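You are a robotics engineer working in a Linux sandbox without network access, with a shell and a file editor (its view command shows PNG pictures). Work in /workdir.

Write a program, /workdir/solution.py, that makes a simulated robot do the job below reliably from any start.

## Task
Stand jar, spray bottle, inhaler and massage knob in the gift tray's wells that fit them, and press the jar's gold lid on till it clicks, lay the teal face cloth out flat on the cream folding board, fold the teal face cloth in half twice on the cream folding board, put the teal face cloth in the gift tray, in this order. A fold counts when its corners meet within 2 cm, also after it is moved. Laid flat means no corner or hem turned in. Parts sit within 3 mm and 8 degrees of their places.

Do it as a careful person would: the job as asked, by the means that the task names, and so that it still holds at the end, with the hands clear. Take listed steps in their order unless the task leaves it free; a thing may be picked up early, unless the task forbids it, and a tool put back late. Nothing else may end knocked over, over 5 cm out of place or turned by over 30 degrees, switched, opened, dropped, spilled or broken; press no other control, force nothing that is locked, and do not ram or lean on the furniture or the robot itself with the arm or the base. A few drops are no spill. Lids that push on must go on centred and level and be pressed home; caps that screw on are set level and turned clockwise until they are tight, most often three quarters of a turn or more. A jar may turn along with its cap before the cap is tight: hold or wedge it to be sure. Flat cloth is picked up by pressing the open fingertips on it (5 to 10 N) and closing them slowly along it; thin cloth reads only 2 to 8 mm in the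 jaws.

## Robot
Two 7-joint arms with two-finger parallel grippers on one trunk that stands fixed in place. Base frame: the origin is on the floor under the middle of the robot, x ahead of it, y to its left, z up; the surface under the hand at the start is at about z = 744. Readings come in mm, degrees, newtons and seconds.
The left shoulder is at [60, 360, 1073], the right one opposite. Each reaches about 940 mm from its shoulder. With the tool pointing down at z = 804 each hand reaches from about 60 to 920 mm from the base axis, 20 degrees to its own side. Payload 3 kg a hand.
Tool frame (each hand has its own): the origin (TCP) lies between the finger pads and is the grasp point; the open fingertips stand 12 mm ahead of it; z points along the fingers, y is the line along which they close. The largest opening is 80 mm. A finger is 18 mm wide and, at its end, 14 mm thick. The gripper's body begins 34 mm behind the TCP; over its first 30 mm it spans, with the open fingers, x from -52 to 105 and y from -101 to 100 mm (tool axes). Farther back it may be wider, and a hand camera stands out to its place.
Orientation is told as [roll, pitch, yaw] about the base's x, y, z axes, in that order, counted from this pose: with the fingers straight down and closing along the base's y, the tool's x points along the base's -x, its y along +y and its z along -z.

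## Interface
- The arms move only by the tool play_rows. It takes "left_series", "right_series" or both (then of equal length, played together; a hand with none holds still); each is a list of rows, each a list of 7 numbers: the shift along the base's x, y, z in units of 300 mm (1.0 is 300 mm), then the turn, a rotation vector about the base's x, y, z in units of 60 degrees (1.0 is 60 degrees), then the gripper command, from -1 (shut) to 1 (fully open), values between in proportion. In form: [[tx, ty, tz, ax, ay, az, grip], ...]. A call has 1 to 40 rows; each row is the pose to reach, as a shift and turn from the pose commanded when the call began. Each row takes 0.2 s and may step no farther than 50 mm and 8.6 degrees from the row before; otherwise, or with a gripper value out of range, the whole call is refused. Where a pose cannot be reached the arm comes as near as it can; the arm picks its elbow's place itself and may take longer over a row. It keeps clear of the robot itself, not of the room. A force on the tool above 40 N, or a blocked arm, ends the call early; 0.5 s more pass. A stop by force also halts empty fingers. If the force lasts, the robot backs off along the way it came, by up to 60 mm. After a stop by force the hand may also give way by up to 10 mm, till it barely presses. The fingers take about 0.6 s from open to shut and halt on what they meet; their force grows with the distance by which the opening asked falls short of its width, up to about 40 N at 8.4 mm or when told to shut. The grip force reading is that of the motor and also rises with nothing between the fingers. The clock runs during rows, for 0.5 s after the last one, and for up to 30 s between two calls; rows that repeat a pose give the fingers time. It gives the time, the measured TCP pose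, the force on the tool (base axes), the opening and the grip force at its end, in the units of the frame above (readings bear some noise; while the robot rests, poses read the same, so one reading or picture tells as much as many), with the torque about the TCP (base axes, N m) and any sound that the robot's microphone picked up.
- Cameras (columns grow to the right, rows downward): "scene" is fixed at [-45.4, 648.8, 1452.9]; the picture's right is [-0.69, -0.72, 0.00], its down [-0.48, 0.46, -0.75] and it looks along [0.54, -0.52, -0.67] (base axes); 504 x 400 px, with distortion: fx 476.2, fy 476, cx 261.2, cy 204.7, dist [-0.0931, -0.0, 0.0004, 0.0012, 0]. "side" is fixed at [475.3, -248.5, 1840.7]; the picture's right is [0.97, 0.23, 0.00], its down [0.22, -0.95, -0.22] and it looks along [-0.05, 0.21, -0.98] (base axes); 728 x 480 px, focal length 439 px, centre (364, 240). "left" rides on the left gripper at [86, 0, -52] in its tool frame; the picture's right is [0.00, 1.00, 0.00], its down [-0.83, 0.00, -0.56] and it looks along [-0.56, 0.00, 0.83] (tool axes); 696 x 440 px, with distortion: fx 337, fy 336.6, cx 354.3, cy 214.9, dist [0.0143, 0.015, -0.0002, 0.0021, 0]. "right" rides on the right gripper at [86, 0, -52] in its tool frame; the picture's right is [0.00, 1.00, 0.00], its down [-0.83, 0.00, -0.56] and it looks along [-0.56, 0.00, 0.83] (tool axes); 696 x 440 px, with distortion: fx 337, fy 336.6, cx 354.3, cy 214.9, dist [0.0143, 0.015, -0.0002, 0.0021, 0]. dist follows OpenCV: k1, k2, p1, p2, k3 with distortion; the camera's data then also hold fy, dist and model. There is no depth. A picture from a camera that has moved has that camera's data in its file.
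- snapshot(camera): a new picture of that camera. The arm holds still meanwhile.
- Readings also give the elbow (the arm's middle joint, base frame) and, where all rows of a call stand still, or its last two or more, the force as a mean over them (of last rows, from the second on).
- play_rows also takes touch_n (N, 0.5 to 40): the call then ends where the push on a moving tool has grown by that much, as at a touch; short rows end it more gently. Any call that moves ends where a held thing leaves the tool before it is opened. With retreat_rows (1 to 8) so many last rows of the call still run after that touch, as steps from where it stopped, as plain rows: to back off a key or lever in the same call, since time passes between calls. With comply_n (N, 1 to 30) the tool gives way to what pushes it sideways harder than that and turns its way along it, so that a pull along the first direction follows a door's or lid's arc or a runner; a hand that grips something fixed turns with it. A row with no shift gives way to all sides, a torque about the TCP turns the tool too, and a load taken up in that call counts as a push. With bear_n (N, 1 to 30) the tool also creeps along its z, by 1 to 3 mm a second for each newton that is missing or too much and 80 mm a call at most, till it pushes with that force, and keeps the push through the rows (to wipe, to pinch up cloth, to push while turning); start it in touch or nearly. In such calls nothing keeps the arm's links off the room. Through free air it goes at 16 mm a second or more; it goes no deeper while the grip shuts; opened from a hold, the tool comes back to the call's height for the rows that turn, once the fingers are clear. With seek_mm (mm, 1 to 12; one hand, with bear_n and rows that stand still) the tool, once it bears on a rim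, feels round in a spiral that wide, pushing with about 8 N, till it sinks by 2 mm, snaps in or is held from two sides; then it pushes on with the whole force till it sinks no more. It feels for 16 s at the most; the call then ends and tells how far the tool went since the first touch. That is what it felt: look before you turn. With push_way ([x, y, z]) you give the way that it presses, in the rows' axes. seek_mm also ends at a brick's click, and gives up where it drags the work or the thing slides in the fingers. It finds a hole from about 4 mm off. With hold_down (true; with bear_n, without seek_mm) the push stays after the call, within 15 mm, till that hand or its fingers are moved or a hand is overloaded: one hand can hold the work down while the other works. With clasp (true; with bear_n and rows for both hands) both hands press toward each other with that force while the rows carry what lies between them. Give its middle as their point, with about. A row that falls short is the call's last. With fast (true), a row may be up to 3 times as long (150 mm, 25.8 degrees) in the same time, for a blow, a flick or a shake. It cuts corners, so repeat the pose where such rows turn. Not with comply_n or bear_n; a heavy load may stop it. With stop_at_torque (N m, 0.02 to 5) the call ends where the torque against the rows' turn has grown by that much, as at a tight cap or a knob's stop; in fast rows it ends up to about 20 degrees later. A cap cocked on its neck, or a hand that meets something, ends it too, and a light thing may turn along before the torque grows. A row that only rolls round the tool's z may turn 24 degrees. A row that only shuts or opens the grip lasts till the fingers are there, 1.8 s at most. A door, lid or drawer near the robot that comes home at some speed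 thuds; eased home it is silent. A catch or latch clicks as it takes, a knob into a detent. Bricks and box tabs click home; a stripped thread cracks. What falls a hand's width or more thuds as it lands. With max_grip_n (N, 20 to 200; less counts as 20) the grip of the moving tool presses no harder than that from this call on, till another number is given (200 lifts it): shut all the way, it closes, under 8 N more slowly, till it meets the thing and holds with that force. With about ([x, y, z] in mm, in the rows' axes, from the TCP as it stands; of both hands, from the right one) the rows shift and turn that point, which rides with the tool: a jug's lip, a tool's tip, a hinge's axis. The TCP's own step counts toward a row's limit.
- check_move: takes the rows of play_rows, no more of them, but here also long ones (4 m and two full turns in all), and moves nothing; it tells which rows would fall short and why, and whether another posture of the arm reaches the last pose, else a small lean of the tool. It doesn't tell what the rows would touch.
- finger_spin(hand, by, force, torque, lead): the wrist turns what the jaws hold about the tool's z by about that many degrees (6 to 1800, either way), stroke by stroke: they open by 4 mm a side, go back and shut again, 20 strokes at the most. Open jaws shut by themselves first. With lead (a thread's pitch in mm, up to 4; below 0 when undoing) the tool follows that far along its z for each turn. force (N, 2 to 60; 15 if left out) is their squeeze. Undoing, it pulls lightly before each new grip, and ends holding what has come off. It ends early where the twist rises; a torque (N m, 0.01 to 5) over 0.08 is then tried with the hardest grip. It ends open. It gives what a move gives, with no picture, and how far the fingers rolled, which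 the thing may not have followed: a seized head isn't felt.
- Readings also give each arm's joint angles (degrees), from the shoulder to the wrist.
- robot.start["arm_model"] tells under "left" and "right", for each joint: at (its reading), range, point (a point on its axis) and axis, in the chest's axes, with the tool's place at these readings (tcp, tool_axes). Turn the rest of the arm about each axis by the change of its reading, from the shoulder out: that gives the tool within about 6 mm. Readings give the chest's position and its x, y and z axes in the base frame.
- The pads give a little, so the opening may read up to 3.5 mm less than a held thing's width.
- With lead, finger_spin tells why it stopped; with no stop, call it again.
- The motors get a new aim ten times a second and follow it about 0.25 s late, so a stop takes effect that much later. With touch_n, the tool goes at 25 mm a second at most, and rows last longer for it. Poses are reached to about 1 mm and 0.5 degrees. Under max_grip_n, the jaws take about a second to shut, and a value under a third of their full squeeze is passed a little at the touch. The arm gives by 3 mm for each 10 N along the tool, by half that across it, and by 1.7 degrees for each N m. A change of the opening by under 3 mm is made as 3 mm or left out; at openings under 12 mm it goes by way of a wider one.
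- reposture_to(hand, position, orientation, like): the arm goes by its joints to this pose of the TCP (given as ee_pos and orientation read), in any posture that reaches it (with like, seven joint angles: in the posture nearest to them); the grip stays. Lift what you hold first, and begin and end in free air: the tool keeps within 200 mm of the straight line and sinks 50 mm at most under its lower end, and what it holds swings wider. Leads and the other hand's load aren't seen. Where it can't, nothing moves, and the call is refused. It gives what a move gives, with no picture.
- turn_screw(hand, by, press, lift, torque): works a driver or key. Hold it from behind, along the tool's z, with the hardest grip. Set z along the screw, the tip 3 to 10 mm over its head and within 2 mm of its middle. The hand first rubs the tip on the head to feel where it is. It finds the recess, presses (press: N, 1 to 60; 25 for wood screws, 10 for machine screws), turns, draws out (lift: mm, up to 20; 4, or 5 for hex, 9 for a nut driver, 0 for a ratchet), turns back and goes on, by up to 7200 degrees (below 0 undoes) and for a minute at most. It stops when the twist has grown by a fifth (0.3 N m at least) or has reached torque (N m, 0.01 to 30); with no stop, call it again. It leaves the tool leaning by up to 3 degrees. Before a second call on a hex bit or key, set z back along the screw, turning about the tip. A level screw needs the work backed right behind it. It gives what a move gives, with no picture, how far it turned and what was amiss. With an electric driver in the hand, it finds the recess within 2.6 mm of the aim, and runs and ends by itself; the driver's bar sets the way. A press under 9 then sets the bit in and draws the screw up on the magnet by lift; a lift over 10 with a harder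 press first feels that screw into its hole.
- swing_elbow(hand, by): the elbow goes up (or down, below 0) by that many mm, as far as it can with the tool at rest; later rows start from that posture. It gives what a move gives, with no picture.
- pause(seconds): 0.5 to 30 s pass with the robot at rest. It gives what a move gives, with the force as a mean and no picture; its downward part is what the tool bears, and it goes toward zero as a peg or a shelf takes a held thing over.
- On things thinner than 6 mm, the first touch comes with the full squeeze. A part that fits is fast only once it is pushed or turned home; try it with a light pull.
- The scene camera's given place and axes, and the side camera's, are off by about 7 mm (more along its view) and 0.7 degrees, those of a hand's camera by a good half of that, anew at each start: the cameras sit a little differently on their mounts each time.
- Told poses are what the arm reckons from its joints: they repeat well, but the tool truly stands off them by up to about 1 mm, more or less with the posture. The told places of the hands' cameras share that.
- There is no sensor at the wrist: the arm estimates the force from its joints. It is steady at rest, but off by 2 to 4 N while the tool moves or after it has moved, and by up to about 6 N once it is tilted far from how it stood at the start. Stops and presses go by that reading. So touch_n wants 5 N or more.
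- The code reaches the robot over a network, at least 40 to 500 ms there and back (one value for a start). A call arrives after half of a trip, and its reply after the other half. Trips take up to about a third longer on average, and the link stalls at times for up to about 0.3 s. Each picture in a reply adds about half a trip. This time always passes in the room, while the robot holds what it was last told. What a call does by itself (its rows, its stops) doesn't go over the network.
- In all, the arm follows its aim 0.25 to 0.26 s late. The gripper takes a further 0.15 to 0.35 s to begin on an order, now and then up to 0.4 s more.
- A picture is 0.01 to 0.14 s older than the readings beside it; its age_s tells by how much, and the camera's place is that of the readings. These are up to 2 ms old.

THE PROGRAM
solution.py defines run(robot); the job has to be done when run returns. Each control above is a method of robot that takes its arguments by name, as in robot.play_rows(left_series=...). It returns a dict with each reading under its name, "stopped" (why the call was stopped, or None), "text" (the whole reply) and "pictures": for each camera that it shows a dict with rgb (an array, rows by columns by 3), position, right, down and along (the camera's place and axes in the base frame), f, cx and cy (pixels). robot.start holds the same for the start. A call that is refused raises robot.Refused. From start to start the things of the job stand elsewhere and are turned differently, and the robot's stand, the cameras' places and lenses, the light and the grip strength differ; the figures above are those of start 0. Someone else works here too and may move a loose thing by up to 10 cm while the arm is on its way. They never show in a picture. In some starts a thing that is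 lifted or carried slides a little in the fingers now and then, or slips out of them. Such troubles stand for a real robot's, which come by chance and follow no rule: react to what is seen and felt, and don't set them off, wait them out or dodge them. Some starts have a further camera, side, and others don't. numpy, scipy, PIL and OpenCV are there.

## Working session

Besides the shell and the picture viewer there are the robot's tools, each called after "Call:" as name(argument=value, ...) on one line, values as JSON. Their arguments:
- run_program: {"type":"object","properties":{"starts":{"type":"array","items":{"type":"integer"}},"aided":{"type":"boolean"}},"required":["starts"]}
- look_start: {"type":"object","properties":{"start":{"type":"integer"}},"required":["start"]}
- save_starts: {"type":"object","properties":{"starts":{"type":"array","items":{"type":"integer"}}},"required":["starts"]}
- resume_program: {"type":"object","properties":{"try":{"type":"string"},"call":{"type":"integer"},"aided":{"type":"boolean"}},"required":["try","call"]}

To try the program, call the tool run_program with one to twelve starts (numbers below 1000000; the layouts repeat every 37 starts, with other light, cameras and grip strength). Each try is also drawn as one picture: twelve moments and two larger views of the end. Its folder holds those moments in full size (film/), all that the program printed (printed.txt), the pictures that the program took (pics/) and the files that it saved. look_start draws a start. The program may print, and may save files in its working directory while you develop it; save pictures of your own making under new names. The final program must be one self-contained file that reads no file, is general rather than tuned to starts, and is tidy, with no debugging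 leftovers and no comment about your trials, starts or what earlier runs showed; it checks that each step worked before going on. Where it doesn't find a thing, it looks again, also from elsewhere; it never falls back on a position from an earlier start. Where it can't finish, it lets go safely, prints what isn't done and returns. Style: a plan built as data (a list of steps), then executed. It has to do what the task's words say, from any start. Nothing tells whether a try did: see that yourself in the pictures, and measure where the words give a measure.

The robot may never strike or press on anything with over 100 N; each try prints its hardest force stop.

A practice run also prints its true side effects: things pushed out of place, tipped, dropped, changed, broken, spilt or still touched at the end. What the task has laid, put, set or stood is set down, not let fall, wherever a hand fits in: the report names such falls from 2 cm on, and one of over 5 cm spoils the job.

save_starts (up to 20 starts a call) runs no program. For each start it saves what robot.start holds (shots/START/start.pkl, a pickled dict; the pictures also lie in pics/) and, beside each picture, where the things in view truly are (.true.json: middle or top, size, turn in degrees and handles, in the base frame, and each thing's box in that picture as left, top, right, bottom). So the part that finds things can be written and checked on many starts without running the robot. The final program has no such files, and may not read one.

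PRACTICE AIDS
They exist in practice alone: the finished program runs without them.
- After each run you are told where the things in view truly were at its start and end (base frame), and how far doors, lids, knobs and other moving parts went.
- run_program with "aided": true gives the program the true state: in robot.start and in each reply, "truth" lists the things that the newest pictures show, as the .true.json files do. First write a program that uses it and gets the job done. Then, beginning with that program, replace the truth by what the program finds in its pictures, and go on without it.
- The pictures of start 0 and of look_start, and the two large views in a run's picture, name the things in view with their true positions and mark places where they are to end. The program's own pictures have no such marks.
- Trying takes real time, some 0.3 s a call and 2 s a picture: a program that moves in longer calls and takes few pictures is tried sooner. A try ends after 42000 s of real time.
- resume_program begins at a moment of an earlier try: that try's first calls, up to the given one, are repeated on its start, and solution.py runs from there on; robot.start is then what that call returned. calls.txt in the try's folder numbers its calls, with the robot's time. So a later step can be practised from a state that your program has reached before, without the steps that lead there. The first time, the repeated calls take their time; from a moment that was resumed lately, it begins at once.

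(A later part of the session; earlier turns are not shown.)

Call:
run_program(starts=[2,3,5,7,9,12,14,16,21,24,26,28], aided=true)

```text
start 2: the program ran to its end; ended at 1029 s after 426 calls; force stops 0; side effects: none; picture: runs/023_start2/film.png
truly, at the start (base frame, mm): brown gift tray middle [509.0, -317.0, 755.0], turned -85.0 degrees; green balm jar middle [604.0, 323.0, 759.0], turned 142.0 degrees; sealed spray bottle middle [671.0, 287.0, 779.0], turned -100.0 degrees; white inhaler stick middle [621.0, 499.0, 773.0], turned -179.0 degrees; wooden massage knob middle [515.0, 320.0, 769.0], turned -15.0 degrees; gold lid middle [445.0, 233.0, 748.0], turned 8.0 degrees; teal face cloth middle [432.0, 394.0, 767.0], its own corners [[521.0, 429.0, 755.0], [444.0, 337.0, 743.0], [401.0, 282.0, 743.0], [468.0, 469.0, 743.0]], 22% lying open; cream folding board top [522.0, 25.0, 744.0], turned -90.0 degrees; gift tray top [476.0, -320.0, 744.0], turned -85.0 degrees; open bottle of rub middle [235.0, 636.0, 771.0], turned 51.0 degrees
truly, at the end (base frame, mm): brown gift tray middle [510.0, -316.0, 755.0], turned -85.0 degrees; green balm jar middle [600.0, -237.0, 763.0], turned 102.0 degrees; sealed spray bottle middle [606.0, -290.0, 783.0], turned -139.0 degrees; white inhaler stick middle [609.0, -334.0, 777.0], turned 11.0 degrees; wooden massage knob middle [613.0, -379.0, 773.0], turned -153.0 degrees; gold lid middle [600.0, -237.0, 782.0], turned -22.0 degrees; teal face cloth middle [471.0, -336.0, 762.0], its own corners [[549.0, -409.0, 751.0], [543.0, -411.0, 747.0], [566.0, -358.0, 770.0], [515.0, -403.0, 773.0]], 24% lying open; cream folding board top [522.0, 25.0, 744.0], turned -90.0 degrees; gift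 tray top [477.0, -319.0, 744.0], turned -85.0 degrees; blue spray box middle [375.0, -535.0, 781.0], turned 0.0 degrees; purple roll-on box middle [379.0, -603.0, 781.0], turned 0.0 degrees; yellow balm box middle [375.0, -671.0, 781.0], turned 0.0 degrees; red inhaler box middle [379.0, -739.0, 781.0], turned 0.0 degrees; capping leaflet middle [459.0, 850.0, 873.0], turned -90.0 degrees

start 3: the program ran to its end; ended at 400 s after 220 calls; force stops 0; side effects: none; picture: runs/023_start3/film.png
truly, at the start (base frame, mm): brown gift tray middle [644.0, -245.0, 755.0], turned -75.0 degrees; green balm jar middle [847.0, 499.0, 759.0], turned -37.0 degrees; sealed spray bottle middle [818.0, 312.0, 779.0], turned 72.0 degrees; white inhaler stick middle [700.0, 519.0, 773.0], turned -82.0 degrees; wooden massage knob middle [721.0, 410.0, 769.0], turned -103.0 degrees; gold lid middle [821.0, 424.0, 748.0], turned -75.0 degrees; teal face cloth middle [533.0, 404.0, 767.0], its own corners [[615.0, 449.0, 745.0], [552.0, 344.0, 743.0], [474.0, 334.0, 774.0], [552.0, 525.0, 744.0]], 21% lying open; cream folding board top [672.0, 75.0, 744.0], turned -90.0 degrees; gift tray top [612.0, -253.0, 744.0], turned -75.0 degrees; open bottle of rub middle [385.0, 686.0, 771.0], turned 51.0 degrees
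truly, at the end (base frame, mm): brown gift tray middle [646.0, -245.0, 755.0], turned -75.0 degrees; green balm jar middle [722.0, -152.0, 763.0], turned -108.0 degrees; sealed spray bottle middle [736.0, -203.0, 783.0], turned -36.0 degrees; white inhaler stick middle [748.0, -247.0, 777.0], turned 148.0 degrees; wooden massage knob middle [758.0, -289.0, 773.0], turned 159.0 degrees; gold lid middle [722.0, -152.0, 782.0], turned -135.0 degrees; teal face cloth middle [713.0, 87.0, 751.0], its own corners [[784.0, 230.0, 767.0], [784.0, 232.0, 759.0], [777.0, -65.0, 753.0], [782.0, -60.0, 763.0]], 51% lying open; cream folding board top [672.0, 75.0, 744.0], turned -90.0 degrees; gift tray top [614.0, -253.0, 744.0], turned -75.0 degrees; blue spray box middle [525.0, -485.0, 781.0], turned 0.0 degrees; purple roll-on box middle [529.0, -553.0, 781.0], turned 0.0 degrees; yellow balm box middle [525.0, -621.0, 781.0], turned 0.0 degrees; red inhaler box middle [529.0, -689.0, 781.0], turned 0.0 degrees
Stopped: the hands find no way to take the face cloth. Not done: fold it in half again; put it in the gift tray

start 5: the program ran to its end; ended at 716 s after 352 calls; force stops 0; side effects: none; picture: runs/023_start5/film.png
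truly, at the start (base frame, mm): brown gift tray middle [678.0, -305.0, 755.0], turned -101.0 degrees; green balm jar middle [840.0, 355.0, 759.0], turned -98.0 degrees; sealed spray bottle middle [765.0, 396.0, 779.0], turned -171.0 degrees; white inhaler stick middle [895.0, 244.0, 773.0], turned 56.0 degrees; wooden massage knob middle [907.0, 388.0, 769.0], turned -42.0 degrees; gold lid middle [576.0, 243.0, 748.0], turned 84.0 degrees; teal face cloth middle [584.0, 414.0, 766.0], its own corners [[671.0, 453.0, 749.0], [600.0, 347.0, 743.0], [576.0, 381.0, 792.0], [594.0, 519.0, 744.0]], 22% lying open; cream folding board top [722.0, 25.0, 744.0], turned -90.0 degrees; gift tray top [646.0, -299.0, 744.0], turned -101.0 degrees; open bottle of rub middle [435.0, 636.0, 771.0], turned 51.0 degrees; open bottle of rub middle [375.0, 636.0, 771.0], turned 4.0 degrees; open bottle of rub middle [315.0, 636.0, 771.0], turned -43.0 degrees; open bottle of rub middle [435.0, 694.0, 771.0], turned -168.0 degrees
truly, at the end (base frame, mm): brown gift tray middle [680.0, -304.0, 755.0], turned -101.0 degrees; green balm jar middle [790.0, -254.0, 763.0], turned -168.0 degrees; sealed spray bottle middle [780.0, -306.0, 783.0], turned 169.0 degrees; white inhaler stick middle [771.0, -351.0, 777.0], turned 56.0 degrees; wooden massage knob middle [762.0, -393.0, 773.0], turned -172.0 degrees; gold lid middle [790.0, -254.0, 782.0], turned 63.0 degrees; teal face cloth middle [633.0, -313.0, 758.0], its own corners [[690.0, -398.0, 758.0], [688.0, -397.0, 753.0], [686.0, -399.0, 747.0], [699.0, -383.0, 766.0]], 25% lying open; cream folding board top [722.0, 25.0, 744.0], turned -90.0 degrees; gift tray top [648.0, -298.0, 744.0], turned -101.0 degrees; open bottle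 of rub middle [315.0, 636.0, 771.0], turned -43.0 degrees; open bottle of rub middle [375.0, 636.0, 771.0], turned 4.0 degrees; open bottle of rub middle [435.0, 636.0, 771.0], turned 51.0 degrees; open bottle of rub middle [315.0, 694.0, 771.0], turned 98.0 degrees; open bottle of rub middle [375.0, 694.0, 771.0], turned 145.0 degrees; small blue tray middle [375.0, 665.0, 747.0], turned -90.0 degrees; open bottle of rub middle [435.0, 694.0, 771.0], turned -168.0 degrees
Stopped: the face cloth did not come to lie flat. Not done: lay the face cloth out flat on the board; fold the face cloth in half; fold it in half again; put it in the gift tray

start 7: the program ran to its end; ended at 1339 s after 526 calls; force stops 1, the hardest at 48 N; side effects: none; picture: runs/023_start7/film.png
truly, at the start (base frame, mm): brown gift tray middle [650.0, -208.0, 755.0], turned 77.0 degrees; green balm jar middle [658.0, 466.0, 759.0], turned 133.0 degrees; sealed spray bottle middle [760.0, 340.0, 779.0], turned 83.0 degrees; white inhaler stick middle [759.0, 474.0, 773.0], turned 17.0 degrees; wooden massage knob middle [668.0, 548.0, 769.0], turned 27.0 degrees; gold lid middle [659.0, 357.0, 748.0], turned 39.0 degrees; teal face cloth middle [501.0, 465.0, 766.0], its own corners [[580.0, 514.0, 743.0], [509.0, 414.0, 744.0], [477.0, 348.0, 760.0], [530.0, 561.0, 743.0]], 24% lying open; cream folding board top [622.0, 125.0, 744.0], turned -90.0 degrees; gift tray top [682.0, -216.0, 744.0], turned 77.0 degrees
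truly, at the end (base frame, mm): brown gift tray middle [651.0, -210.0, 755.0], turned 77.0 degrees; green balm jar middle [540.0, -256.0, 763.0], turned 93.0 degrees; sealed spray bottle middle [552.0, -205.0, 783.0], turned 9.0 degrees; white inhaler stick middle [562.0, -160.0, 777.0], turned -72.0 degrees; wooden massage knob middle [573.0, -117.0, 773.0], turned -52.0 degrees; gold lid middle [540.0, -256.0, 782.0], turned 29.0 degrees; teal face cloth middle [697.0, -223.0, 758.0], its own corners [[767.0, -149.0, 747.0], [766.0, -154.0, 754.0], [775.0, -164.0, 754.0], [763.0, -163.0, 768.0]], 25% lying open; cream folding board top [622.0, 125.0, 744.0], turned -90.0 degrees; gift tray top [683.0, -217.0, 744.0], turned 77.0 degrees; purple roll-on box middle [479.0, -503.0, 781.0], turned 0.0 degrees; blue spray box middle [475.0, -435.0, 781.0], turned 0.0 degrees; yellow balm box middle [475.0, -571.0, 781.0], turned 0.0 degrees; red inhaler box middle [479.0, -639.0, 781.0], turned 0.0 degrees; open bottle of rub middle [215.0, 736.0, 771.0], turned -43.0 degrees; small blue tray middle [275.0, 765.0, 747.0], turned -90.0 degrees

start 9: the program ran to its end; ended at 855 s after 429 calls; force stops 0; side effects: none; picture: runs/023_start9/film.png
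truly, at the start (base frame, mm): brown gift tray middle [537.0, -248.0, 755.0], turned -88.0 degrees; green balm jar middle [717.0, 397.0, 759.0], turned -97.0 degrees; sealed spray bottle middle [585.0, 447.0, 779.0], turned 27.0 degrees; white inhaler stick middle [420.0, 322.0, 773.0], turned -165.0 degrees; wooden massage knob middle [666.0, 478.0, 769.0], turned 33.0 degrees; gold lid middle [587.0, 330.0, 748.0], turned -1.0 degrees; teal face cloth middle [425.0, 452.0, 763.0], its own corners [[527.0, 462.0, 743.0], [431.0, 388.0, 743.0], [395.0, 427.0, 799.0], [475.0, 569.0, 743.0]], 25% lying open; cream folding board top [572.0, 75.0, 744.0], turned -90.0 degrees; gift tray top [505.0, -249.0, 744.0], turned -88.0 degrees
truly, at the end (base frame, mm): brown gift tray middle [539.0, -249.0, 755.0], turned -88.0 degrees; green balm jar middle [635.0, -176.0, 763.0], turned -107.0 degrees; sealed spray bottle middle [636.0, -228.0, 783.0], turned -53.0 degrees; white inhaler stick middle [638.0, -274.0, 777.0], turned -154.0 degrees; wooden massage knob middle [664.0, 403.0, 756.0], turned 12.0 degrees; gold lid middle [635.0, -176.0, 782.0], turned -50.0 degrees; teal face cloth middle [498.0, -263.0, 756.0], its own corners [[569.0, -336.0, 758.0], [574.0, -330.0, 753.0], [576.0, -331.0, 747.0], [572.0, -321.0, 769.0]], 26% lying open; cream folding board top [572.0, 75.0, 744.0], turned -90.0 degrees; gift tray top [506.0, -250.0, 744.0], turned -88.0 degrees; blue spray box middle [425.0, -485.0, 781.0], turned 0.0 degrees; purple roll-on box middle [429.0, -553.0, 781.0], turned 0.0 degrees; yellow balm box middle [425.0, -621.0, 781.0], turned 0.0 degrees; red inhaler box middle [429.0, -689.0, 781.0], turned 0.0 degrees; small blue tray middle [225.0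, 715.0, 747.0], turned -90.0 degrees
TROUBLE the massage knob did not get to its place

start 12: the program ran to its end; ended at 712 s after 327 calls; force stops 0; side effects: none; picture: runs/023_start12/film.png
truly, at the start (base frame, mm): brown gift tray middle [674.0, -153.0, 755.0], turned 98.0 degrees; green balm jar middle [810.0, 601.0, 759.0], turned 171.0 degrees; sealed spray bottle middle [746.0, 639.0, 779.0], turned 17.0 degrees; white inhaler stick middle [661.0, 605.0, 773.0], turned 46.0 degrees; wooden massage knob middle [764.0, 488.0, 769.0], turned 138.0 degrees; gold lid middle [759.0, 398.0, 748.0], turned -117.0 degrees; teal face cloth middle [554.0, 503.0, 766.0], its own corners [[649.0, 515.0, 753.0], [546.0, 440.0, 743.0], [502.0, 375.0, 757.0], [591.0, 614.0, 747.0]], 23% lying open; cream folding board top [672.0, 175.0, 744.0], turned -90.0 degrees; gift tray top [707.0, -148.0, 744.0], turned 98.0 degrees; open bottle of rub middle [265.0, 786.0, 771.0], turned -43.0 degrees; open bottle of rub middle [265.0, 844.0, 771.0], turned 98.0 degrees; open bottle of rub middle [325.0, 786.0, 771.0], turned 4.0 degrees; open bottle of rub middle [325.0, 844.0, 771.0], turned 145.0 degrees; open bottle of rub middle [385.0, 786.0, 771.0], turned 51.0 degrees; small blue tray middle [325.0, 815.0, 747.0], turned -90.0 degrees; open bottle of rub middle [385.0, 844.0, 771.0], turned -168.0 degrees
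truly, at the end (base frame, mm): brown gift tray middle [678.0, -152.0, 755.0], turned 98.0 degrees; green balm jar middle [591.0, -235.0, 763.0], turned 72.0 degrees; sealed spray bottle middle [584.0, -182.0, 783.0], turned -54.0 degrees; white inhaler stick middle [577.0, -138.0, 777.0], turned -36.0 degrees; wooden massage knob middle [570.0, -33.0, 756.0], turned -35.0 degrees; gold lid middle [592.0, -235.0, 783.0], turned -141.0 degrees; teal face cloth middle [701.0, -163.0, 763.0], its own corners [[788.0, -199.0, 761.0], [780.0, -216.0, 754.0], [785.0, -202.0, 751.0], [779.0, -211.0, 747.0]], 23% lying open; cream folding board top [672.0, 175.0, 744.0], turned -90.0 degrees; gift tray top [710.0, -147.0, 744.0], turned 98.0 degrees; yellow balm box middle [525.0, -521.0, 781.0], turned 0.0 degrees; purple roll-on box middle [529.0, -453.0, 781.0], turned 0.0 degrees; blue spray box middle [525.0, -385.0, 781.0], turned 0.0 degrees; red inhaler box middle [529.0, -589.0, 781.0], turned 0.0 degrees; open bottle of rub middle [325.0, 786.0, 771.0], turned 4.0 degrees; open bottle of rub middle [385.0, 786.0, 771.0], turned 51.0 degrees; open bottle of rub middle [265.0, 786.0, 771.0], turned -43.0 degrees
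TROUBLE no hand finds room to move the massage knob
Stopped: the face cloth did not come to lie flat. Not done: lay the face cloth out flat on the board; fold the face cloth in half; fold it in half again; put it in the gift tray

start 14: the program ran to its end; ended at 1368 s after 581 calls; force stops 2, the hardest at 40 N; side effects: none; picture: runs/023_start14/film.png
truly, at the start (base frame, mm): brown gift tray middle [560.0, 12.0, 755.0], turned -86.0 degrees; green balm jar middle [735.0, 735.0, 759.0], turned 141.0 degrees; sealed spray bottle middle [529.0, 586.0, 779.0], turned 28.0 degrees; white inhaler stick middle [666.0, 697.0, 773.0], turned 85.0 degrees; wooden massage knob middle [660.0, 638.0, 769.0], turned 77.0 degrees; gold lid middle [592.0, 575.0, 748.0], turned 178.0 degrees; teal face cloth middle [428.0, 712.0, 764.0], its own corners [[528.0, 731.0, 743.0], [439.0, 657.0, 743.0], [366.0, 677.0, 796.0], [456.0, 837.0, 742.0]], 24% lying open; cream folding board top [572.0, 325.0, 744.0], turned -90.0 degrees; gift tray top [528.0, 10.0, 744.0], turned -86.0 degrees; blue spray box middle [425.0, -235.0, 781.0], turned 0.0 degrees
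truly, at the end (base frame, mm): brown gift tray middle [562.0, 12.0, 755.0], turned -87.0 degrees; green balm jar middle [657.0, 87.0, 763.0], turned 88.0 degrees; sealed spray bottle middle [659.0, 36.0, 783.0], turned -54.0 degrees; white inhaler stick middle [662.0, -10.0, 777.0], turned -5.0 degrees; wooden massage knob middle [665.0, -54.0, 773.0], turned 17.0 degrees; gold lid middle [657.0, 87.0, 782.0], turned 109.0 degrees; teal face cloth middle [522.0, 23.0, 756.0], its own corners [[584.0, 109.0, 747.0], [581.0, 86.0, 769.0], [581.0, 102.0, 761.0], [592.0, 107.0, 753.0]], 26% lying open; cream folding board top [572.0, 325.0, 744.0], turned -90.0 degrees; gift tray top [530.0, 10.0, 744.0], turned -87.0 degrees; red inhaler box middle [429.0, -439.0, 781.0], turned 0.0 degrees; yellow balm box middle [425.0, -371.0, 781.0], turned 0.0 degrees; small brown order carton left bottom flap middle [373.0, -590.0, 748.0], turned to 0.0 degrees (shut 90.0, open 0.0); purple roll-on box middle [429.0, -303.0, 781.0], turned 0.0 degrees; small brown order carton front bottom flap middle [369.0, -615.0, 742.0], turned to 0.0 degrees (shut 90.0, open 0.0); small brown order carton left wall middle [460.0, -590.0, 748.0], turned to 2.0 degrees (shut 90.0, open 0.0); small brown order carton middle [460.0, -615.0, 742.0], turned -90.0 degrees
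truly, parts that move: small brown order carton left top flap turns from 90 (shut) to 0 (open) degrees: 0 at the start, 0 to 0 on the way, 0 at the end; small brown order carton front top flap turns from 90 (shut) to 0 (open) degrees: 0 at the start, 0 to 0 on the way, 0 at the end; small brown order carton left bottom flap turns from 90 (shut) to 0 (open) degrees: 0 at the start, 0 to 0 on the way, 0 at the end; small brown order carton front bottom flap turns from 90 (shut) to 0 (open) degrees: 0 at the start, 0 to 0 on the way, 0 at the end; small brown order carton left wall turns from 90 (shut) to 0 (open) degrees: 2 at the start, 2 to 2 on the way, 2 at the end

start 16: the program ran to its end; ended at 710 s after 334 calls; force stops 2, the hardest at 40 N; side effects: none; picture: runs/023_start16/film.png
truly, at the start (base frame, mm): brown gift tray middle [573.0, 6.0, 755.0], turned -93.0 degrees; green balm jar middle [636.0, 685.0, 759.0], turned 16.0 degrees; sealed spray bottle middle [638.0, 775.0, 779.0], turned -116.0 degrees; white inhaler stick middle [587.0, 623.0, 773.0], turned -24.0 degrees; wooden massage knob middle [483.0, 560.0, 769.0], turned 67.0 degrees; gold lid middle [655.0, 594.0, 748.0], turned 138.0 degrees; teal face cloth middle [374.0, 666.0, 764.0], its own corners [[455.0, 710.0, 743.0], [388.0, 607.0, 743.0], [336.0, 548.0, 754.0], [436.0, 766.0, 743.0]], 24% lying open; cream folding board top [522.0, 325.0, 744.0], turned -90.0 degrees; gift tray top [541.0, 8.0, 744.0], turned -93.0 degrees; blue spray box middle [375.0, -235.0, 781.0], turned 0.0 degrees
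truly, at the end (base frame, mm): brown gift tray middle [572.0, 6.0, 755.0], turned -93.0 degrees; green balm jar middle [673.0, 71.0, 763.0], turned -32.0 degrees; sealed spray bottle middle [670.0, 16.0, 783.0], turned -116.0 degrees; white inhaler stick middle [667.0, -28.0, 777.0], turned 15.0 degrees; wooden massage knob middle [665.0, -72.0, 773.0], turned -3.0 degrees; gold lid middle [673.0, 71.0, 782.0], turned 68.0 degrees; teal face cloth middle [534.0, 24.0, 759.0], its own corners [[618.0, 90.0, 753.0], [604.0, 99.0, 758.0], [606.0, 79.0, 773.0], [608.0, 94.0, 747.0]], 26% lying open; cream folding board top [522.0, 325.0, 744.0], turned -90.0 degrees; gift tray top [539.0, 7.0, 744.0], turned -93.0 degrees; red inhaler box middle [379.0, -439.0, 781.0], turned 0.0 degrees; yellow balm box middle [375.0, -371.0, 781.0], turned 0.0 degrees; purple roll-on box middle [379.0, -303.0, 781.0], turned 0.0 degrees; small brown order carton left bottom flap middle [323.0, -590.0, 748.0], turned to 0.0 degrees (shut 90.0, open 0.0); small brown order carton left wall middle [410.0, -590.0, 748.0], turned to 2.0 degrees (shut 90.0, open 0.0); small brown order carton front bottom flap middle [319.0, -615.0, 742.0], turned to 0.0 degrees (shut 90.0, open 0.0); small brown order carton middle [410.0, -615.0, 742.0], turned -90.0 degrees
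truly, parts that move: small brown order carton left bottom flap turns from 90 (shut) to 0 (open) degrees: 0 at the start, 0 to 0 on the way, 0 at the end; small brown order carton left wall turns from 90 (shut) to 0 (open) degrees: 2 at the start, 2 to 2 on the way, 2 at the end; small brown order carton left top flap turns from 90 (shut) to 0 (open) degrees: 0 at the start, 0 to 0 on the way, 0 at the end; small brown order carton front bottom flap turns from 90 (shut) to 0 (open) degrees: 0 at the start, 0 to 0 on the way, 0 at the end

start 21: the program ran to its end; ended at 722 s after 347 calls; force stops 0; side effects: none; picture: runs/023_start21/film.png
truly, at the start (base frame, mm): brown gift tray middle [566.0, -107.0, 755.0], turned -98.0 degrees; green balm jar middle [558.0, 520.0, 759.0], turned 70.0 degrees; sealed spray bottle middle [683.0, 507.0, 779.0], turned 165.0 degrees; white inhaler stick middle [541.0, 456.0, 773.0], turned -137.0 degrees; wooden massage knob middle [692.0, 438.0, 769.0], turned 110.0 degrees; gold lid middle [639.0, 656.0, 748.0], turned -175.0 degrees; teal face cloth middle [427.0, 588.0, 763.0], its own corners [[535.0, 597.0, 743.0], [437.0, 525.0, 743.0], [397.0, 480.0, 756.0], [488.0, 672.0, 743.0]], 27% lying open; cream folding board top [522.0, 225.0, 744.0], turned -90.0 degrees; gift tray top [534.0, -102.0, 744.0], turned -98.0 degrees
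truly, at the end (base frame, mm): brown gift tray middle [566.0, -107.0, 755.0], turned -98.0 degrees; green balm jar middle [673.0, -52.0, 763.0], turned 30.0 degrees; sealed spray bottle middle [665.0, -105.0, 783.0], turned -174.0 degrees; white inhaler stick middle [659.0, -148.0, 777.0], turned -107.0 degrees; wooden massage knob middle [653.0, -192.0, 773.0], turned 40.0 degrees; gold lid middle [673.0, -52.0, 782.0], turned 179.0 degrees; teal face cloth middle [534.0, -87.0, 759.0], its own corners [[619.0, -29.0, 753.0], [611.0, -24.0, 759.0], [610.0, -40.0, 770.0], [623.0, -30.0, 747.0]], 25% lying open; cream folding board top [522.0, 225.0, 744.0], turned -90.0 degrees; gift tray top [534.0, -103.0, 744.0], turned -98.0 degrees; yellow balm box middle [375.0, -471.0, 781.0], turned 0.0 degrees; red inhaler box middle [379.0, -539.0, 781.0], turned 0.0 degrees; purple roll-on box middle [379.0, -403.0, 781.0], turned 0.0 degrees; blue spray box middle [375.0, -335.0, 781.0], turned 0.0 degrees; small brown order carton left bottom flap middle [323.0, -690.0, 748.0], turned to 0.0 degrees (shut 90.0, open 0.0); carton leaflet middle [644.0, -485.0, 873.0], turned -90.0 degrees; small brown order carton left wall middle [410.0, -690.0, 748.0], turned to 2.0 degrees (shut 90.0, open 0.0)
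truly, parts that move: small brown order carton left wall turns from 90 (shut) to 0 (open) degrees: 2 at the start, 2 to 2 on the way, 2 at the end; small brown order carton left top flap turns from 90 (shut) to 0 (open) degrees: 0 at the start, 0 to 0 on the way, 0 at the end; small brown order carton left bottom flap turns from 90 (shut) to 0 (open) degrees: 0 at the start, 0 to 0 on the way, 0 at the end

start 24: the program ran to its end; ended at 1488 s after 616 calls; force stops 0; side effects: none; picture: runs/023_start24/film.png
truly, at the start (base frame, mm): brown gift tray middle [613.0, -89.0, 755.0], turned -89.0 degrees; green balm jar middle [727.0, 522.0, 759.0], turned -98.0 degrees; sealed spray bottle middle [642.0, 671.0, 779.0], turned 166.0 degrees; white inhaler stick middle [726.0, 672.0, 773.0], turned 91.0 degrees; wooden massage knob middle [599.0, 484.0, 769.0], turned -91.0 degrees; gold lid middle [727.0, 438.0, 748.0], turned -180.0 degrees; teal face cloth middle [494.0, 584.0, 762.0], its own corners [[596.0, 607.0, 743.0], [507.0, 533.0, 743.0], [511.0, 466.0, 743.0], [534.0, 690.0, 743.0]], 28% lying open; cream folding board top [622.0, 225.0, 744.0], turned -90.0 degrees; gift tray top [581.0, -89.0, 744.0], turned -89.0 degrees
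truly, at the end (base frame, mm): brown gift tray middle [615.0, -88.0, 755.0], turned -89.0 degrees; green balm jar middle [713.0, -18.0, 763.0], turned -119.0 degrees; sealed spray bottle middle [712.0, -70.0, 783.0], turned 91.0 degrees; white inhaler stick middle [713.0, -115.0, 777.0], turned 4.0 degrees; wooden massage knob middle [595.0, 481.0, 769.0], turned -91.0 degrees; gold lid middle [713.0, -18.0, 782.0], turned 52.0 degrees; teal face cloth middle [575.0, -72.0, 756.0], its own corners [[648.0, -16.0, 766.0], [655.0, -5.0, 747.0], [658.0, -7.0, 757.0], [640.0, 2.0, 755.0]], 26% lying open; cream folding board top [622.0, 225.0, 744.0], turned -90.0 degrees; gift tray top [583.0, -89.0, 744.0], turned -89.0 degrees; yellow balm box middle [475.0, -471.0, 781.0], turned 0.0 degrees; red inhaler box middle [479.0, -539.0, 781.0], turned 0.0 degrees; purple roll-on box middle [479.0, -403.0, 781.0], turned 0.0 degrees; blue spray box middle [475.0, -335.0, 781.0], turned 0.0 degrees; small brown order carton left bottom flap middle [423.0, -690.0, 748.0], turned to 0.0 degrees (shut 90.0, open 0.0); open bottle of rub middle [335.0, 836.0, 771.0], turned 51.0 degrees; small brown order carton front bottom flap middle [419.0, -715.0, 742.0], turned to 0.0 degrees (shut 90.0, open 0.0)
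truly, parts that move: small brown order carton left bottom flap turns from 90 (shut) to 0 (open) degrees: 0 at the start, 0 to 0 on the way, 0 at the end; small brown order carton left wall turns from 90 (shut) to 0 (open) degrees: 2 at the start, 2 to 2 on the way, 2 at the end; small brown order carton front bottom flap turns from 90 (shut) to 0 (open) degrees: 0 at the start, 0 to 0 on the way, 0 at the end
TROUBLE no hand finds room to move the massage knob

start 26: the program ran to its end; ended at 811 s after 391 calls; force stops 0; side effects: none; picture: runs/023_start26/film.png
truly, at the start (base frame, mm): brown gift tray middle [666.0, -44.0, 755.0], turned -89.0 degrees; green balm jar middle [558.0, 494.0, 759.0], turned -125.0 degrees; sealed spray bottle middle [643.0, 501.0, 779.0], turned -17.0 degrees; white inhaler stick middle [807.0, 583.0, 773.0], turned 27.0 degrees; wooden massage knob middle [741.0, 671.0, 769.0], turned -114.0 degrees; gold lid middle [772.0, 527.0, 748.0], turned -174.0 degrees; teal face cloth middle [569.0, 651.0, 764.0], its own corners [[659.0, 671.0, 746.0], [552.0, 589.0, 743.0], [548.0, 520.0, 743.0], [621.0, 747.0, 743.0]], 24% lying open; cream folding board top [672.0, 275.0, 744.0], turned -90.0 degrees; gift tray top [634.0, -45.0, 744.0], turned -89.0 degrees; blue spray box middle [525.0, -285.0, 781.0], turned 0.0 degrees; purple roll-on box middle [529.0, -353.0, 781.0], turned 0.0 degrees
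truly, at the end (base frame, mm): brown gift tray middle [667.0, -44.0, 755.0], turned -89.0 degrees; green balm jar middle [764.0, 28.0, 763.0], turned 167.0 degrees; sealed spray bottle middle [765.0, -25.0, 783.0], turned -76.0 degrees; white inhaler stick middle [766.0, -70.0, 777.0], turned 7.0 degrees; wooden massage knob middle [767.0, -114.0, 773.0], turned 166.0 degrees; gold lid middle [764.0, 28.0, 782.0], turned 127.0 degrees; teal face cloth middle [730.0, 254.0, 751.0], its own corners [[797.0, 404.0, 755.0], [793.0, 400.0, 768.0], [805.0, 110.0, 764.0], [804.0, 106.0, 747.0]], 51% lying open; cream folding board top [672.0, 275.0, 744.0], turned -90.0 degrees; gift tray top [635.0, -45.0, 744.0], turned -89.0 degrees; red inhaler box middle [529.0, -489.0, 781.0], turned 0.0 degrees; yellow balm box middle [525.0, -421.0, 781.0], turned 0.0 degrees; purple roll-on box middle [529.0, -353.0, 781.0], turned 0.0 degrees; small brown order carton left bottom flap middle [473.0, -640.0, 748.0], turned to 0.0 degrees (shut 90.0, open 0.0); blue spray box middle [525.0, -285.0, 781.0], turned 0.0 degrees; small brown order carton front bottom flap middle [469.0, -665.0, 742.0], turned to 0.0 degrees (shut 90.0, open 0.0)
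truly, parts that move: small brown order carton left bottom flap turns from 90 (shut) to 0 (open) degrees: 0 at the start, 0 to 0 on the way, 0 at the end; small brown order carton left wall turns from 90 (shut) to 0 (open) degrees: 2 at the start, 2 to 2 on the way, 2 at the end; small brown order carton front bottom flap turns from 90 (shut) to 0 (open) degrees: 0 at the start, 0 to 0 on the way, 0 at the end
Stopped: the hands find no way to take the face cloth. Not done: fold it in half again; put it in the gift tray

start 28: the program ran to its end; ended at 1066 s after 501 calls; force stops 0; side effects: none; picture: runs/023_start28/film.png
truly, at the start (base frame, mm): brown gift tray middle [589.0, -294.0, 755.0], turned -85.0 degrees; green balm jar middle [757.0, 291.0, 759.0], turned -122.0 degrees; sealed spray bottle middle [829.0, 210.0, 779.0], turned 165.0 degrees; white inhaler stick middle [824.0, 282.0, 773.0], turned 121.0 degrees; wooden massage knob middle [603.0, 308.0, 769.0], turned -111.0 degrees; gold lid middle [680.0, 294.0, 748.0], turned -100.0 degrees; teal face cloth middle [460.0, 391.0, 758.0], its own corners [[562.0, 432.0, 743.0], [500.0, 326.0, 743.0], [450.0, 259.0, 745.0], [444.0, 460.0, 773.0]], 34% lying open; cream folding board top [622.0, 25.0, 744.0], turned -90.0 degrees; gift tray top [557.0, -297.0, 744.0], turned -85.0 degrees
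truly, at the end (base frame, mm): brown gift tray middle [590.0, -295.0, 755.0], turned -86.0 degrees; green balm jar middle [682.0, -217.0, 763.0], turned 175.0 degrees; sealed spray bottle middle [688.0, -271.0, 783.0], turned 94.0 degrees; white inhaler stick middle [690.0, -315.0, 777.0], turned 40.0 degrees; wooden massage knob middle [693.0, -359.0, 773.0], turned 139.0 degrees; gold lid middle [682.0, -217.0, 782.0], turned -140.0 degrees; teal face cloth middle [551.0, -308.0, 757.0], its own corners [[626.0, -360.0, 775.0], [626.0, -373.0, 747.0], [635.0, -366.0, 754.0], [628.0, -375.0, 754.0]], 26% lying open; cream folding board top [622.0, 25.0, 744.0], turned -90.0 degrees; gift tray top [558.0, -298.0, 744.0], turned -86.0 degrees; blue spray box middle [475.0, -535.0, 781.0], turned 0.0 degrees; open bottle of rub middle [215.0, 636.0, 771.0], turned -43.0 degrees; purple roll-on box middle [479.0, -603.0, 781.0], turned 0.0 degrees; small blue tray middle [275.0, 665.0, 747.0], turned -90.0 degrees; yellow balm box middle [475.0, -671.0, 781.0], turned 0.0 degrees; red inhaler box middle [479.0, -739.0, 781.0], turned 0.0 degrees
```

```bash
cd /workdir; ls; wc -l src/*; ls runs | tail -30
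```

```text
dev
pics
runs
scratch
shots
solution.py
src
start0
tools
  142 src/10_head.py
  282 src/20_view.py
  213 src/30_things.py
  128 src/35_cloth.py
  159 src/40_arms.py
  200 src/50_room.py
  173 src/60_job.py
  240 src/65_rigid.py
  260 src/70_fold.py
   32 src/90_run.py
 1829 total
013_start17
013_start28
013_start34
013_start8
014_start0
014_start1
014_start17
014_start26
014_start28
014_start34
015_start28
016_start0
017_start0
018_start0
019_start0
020_start0
021_start0
022_start0
023_start12
023_start14
023_start16
023_start2
023_start21
023_start24
023_start26
023_start28
023_start3
023_start5
023_start7
023_start9
```

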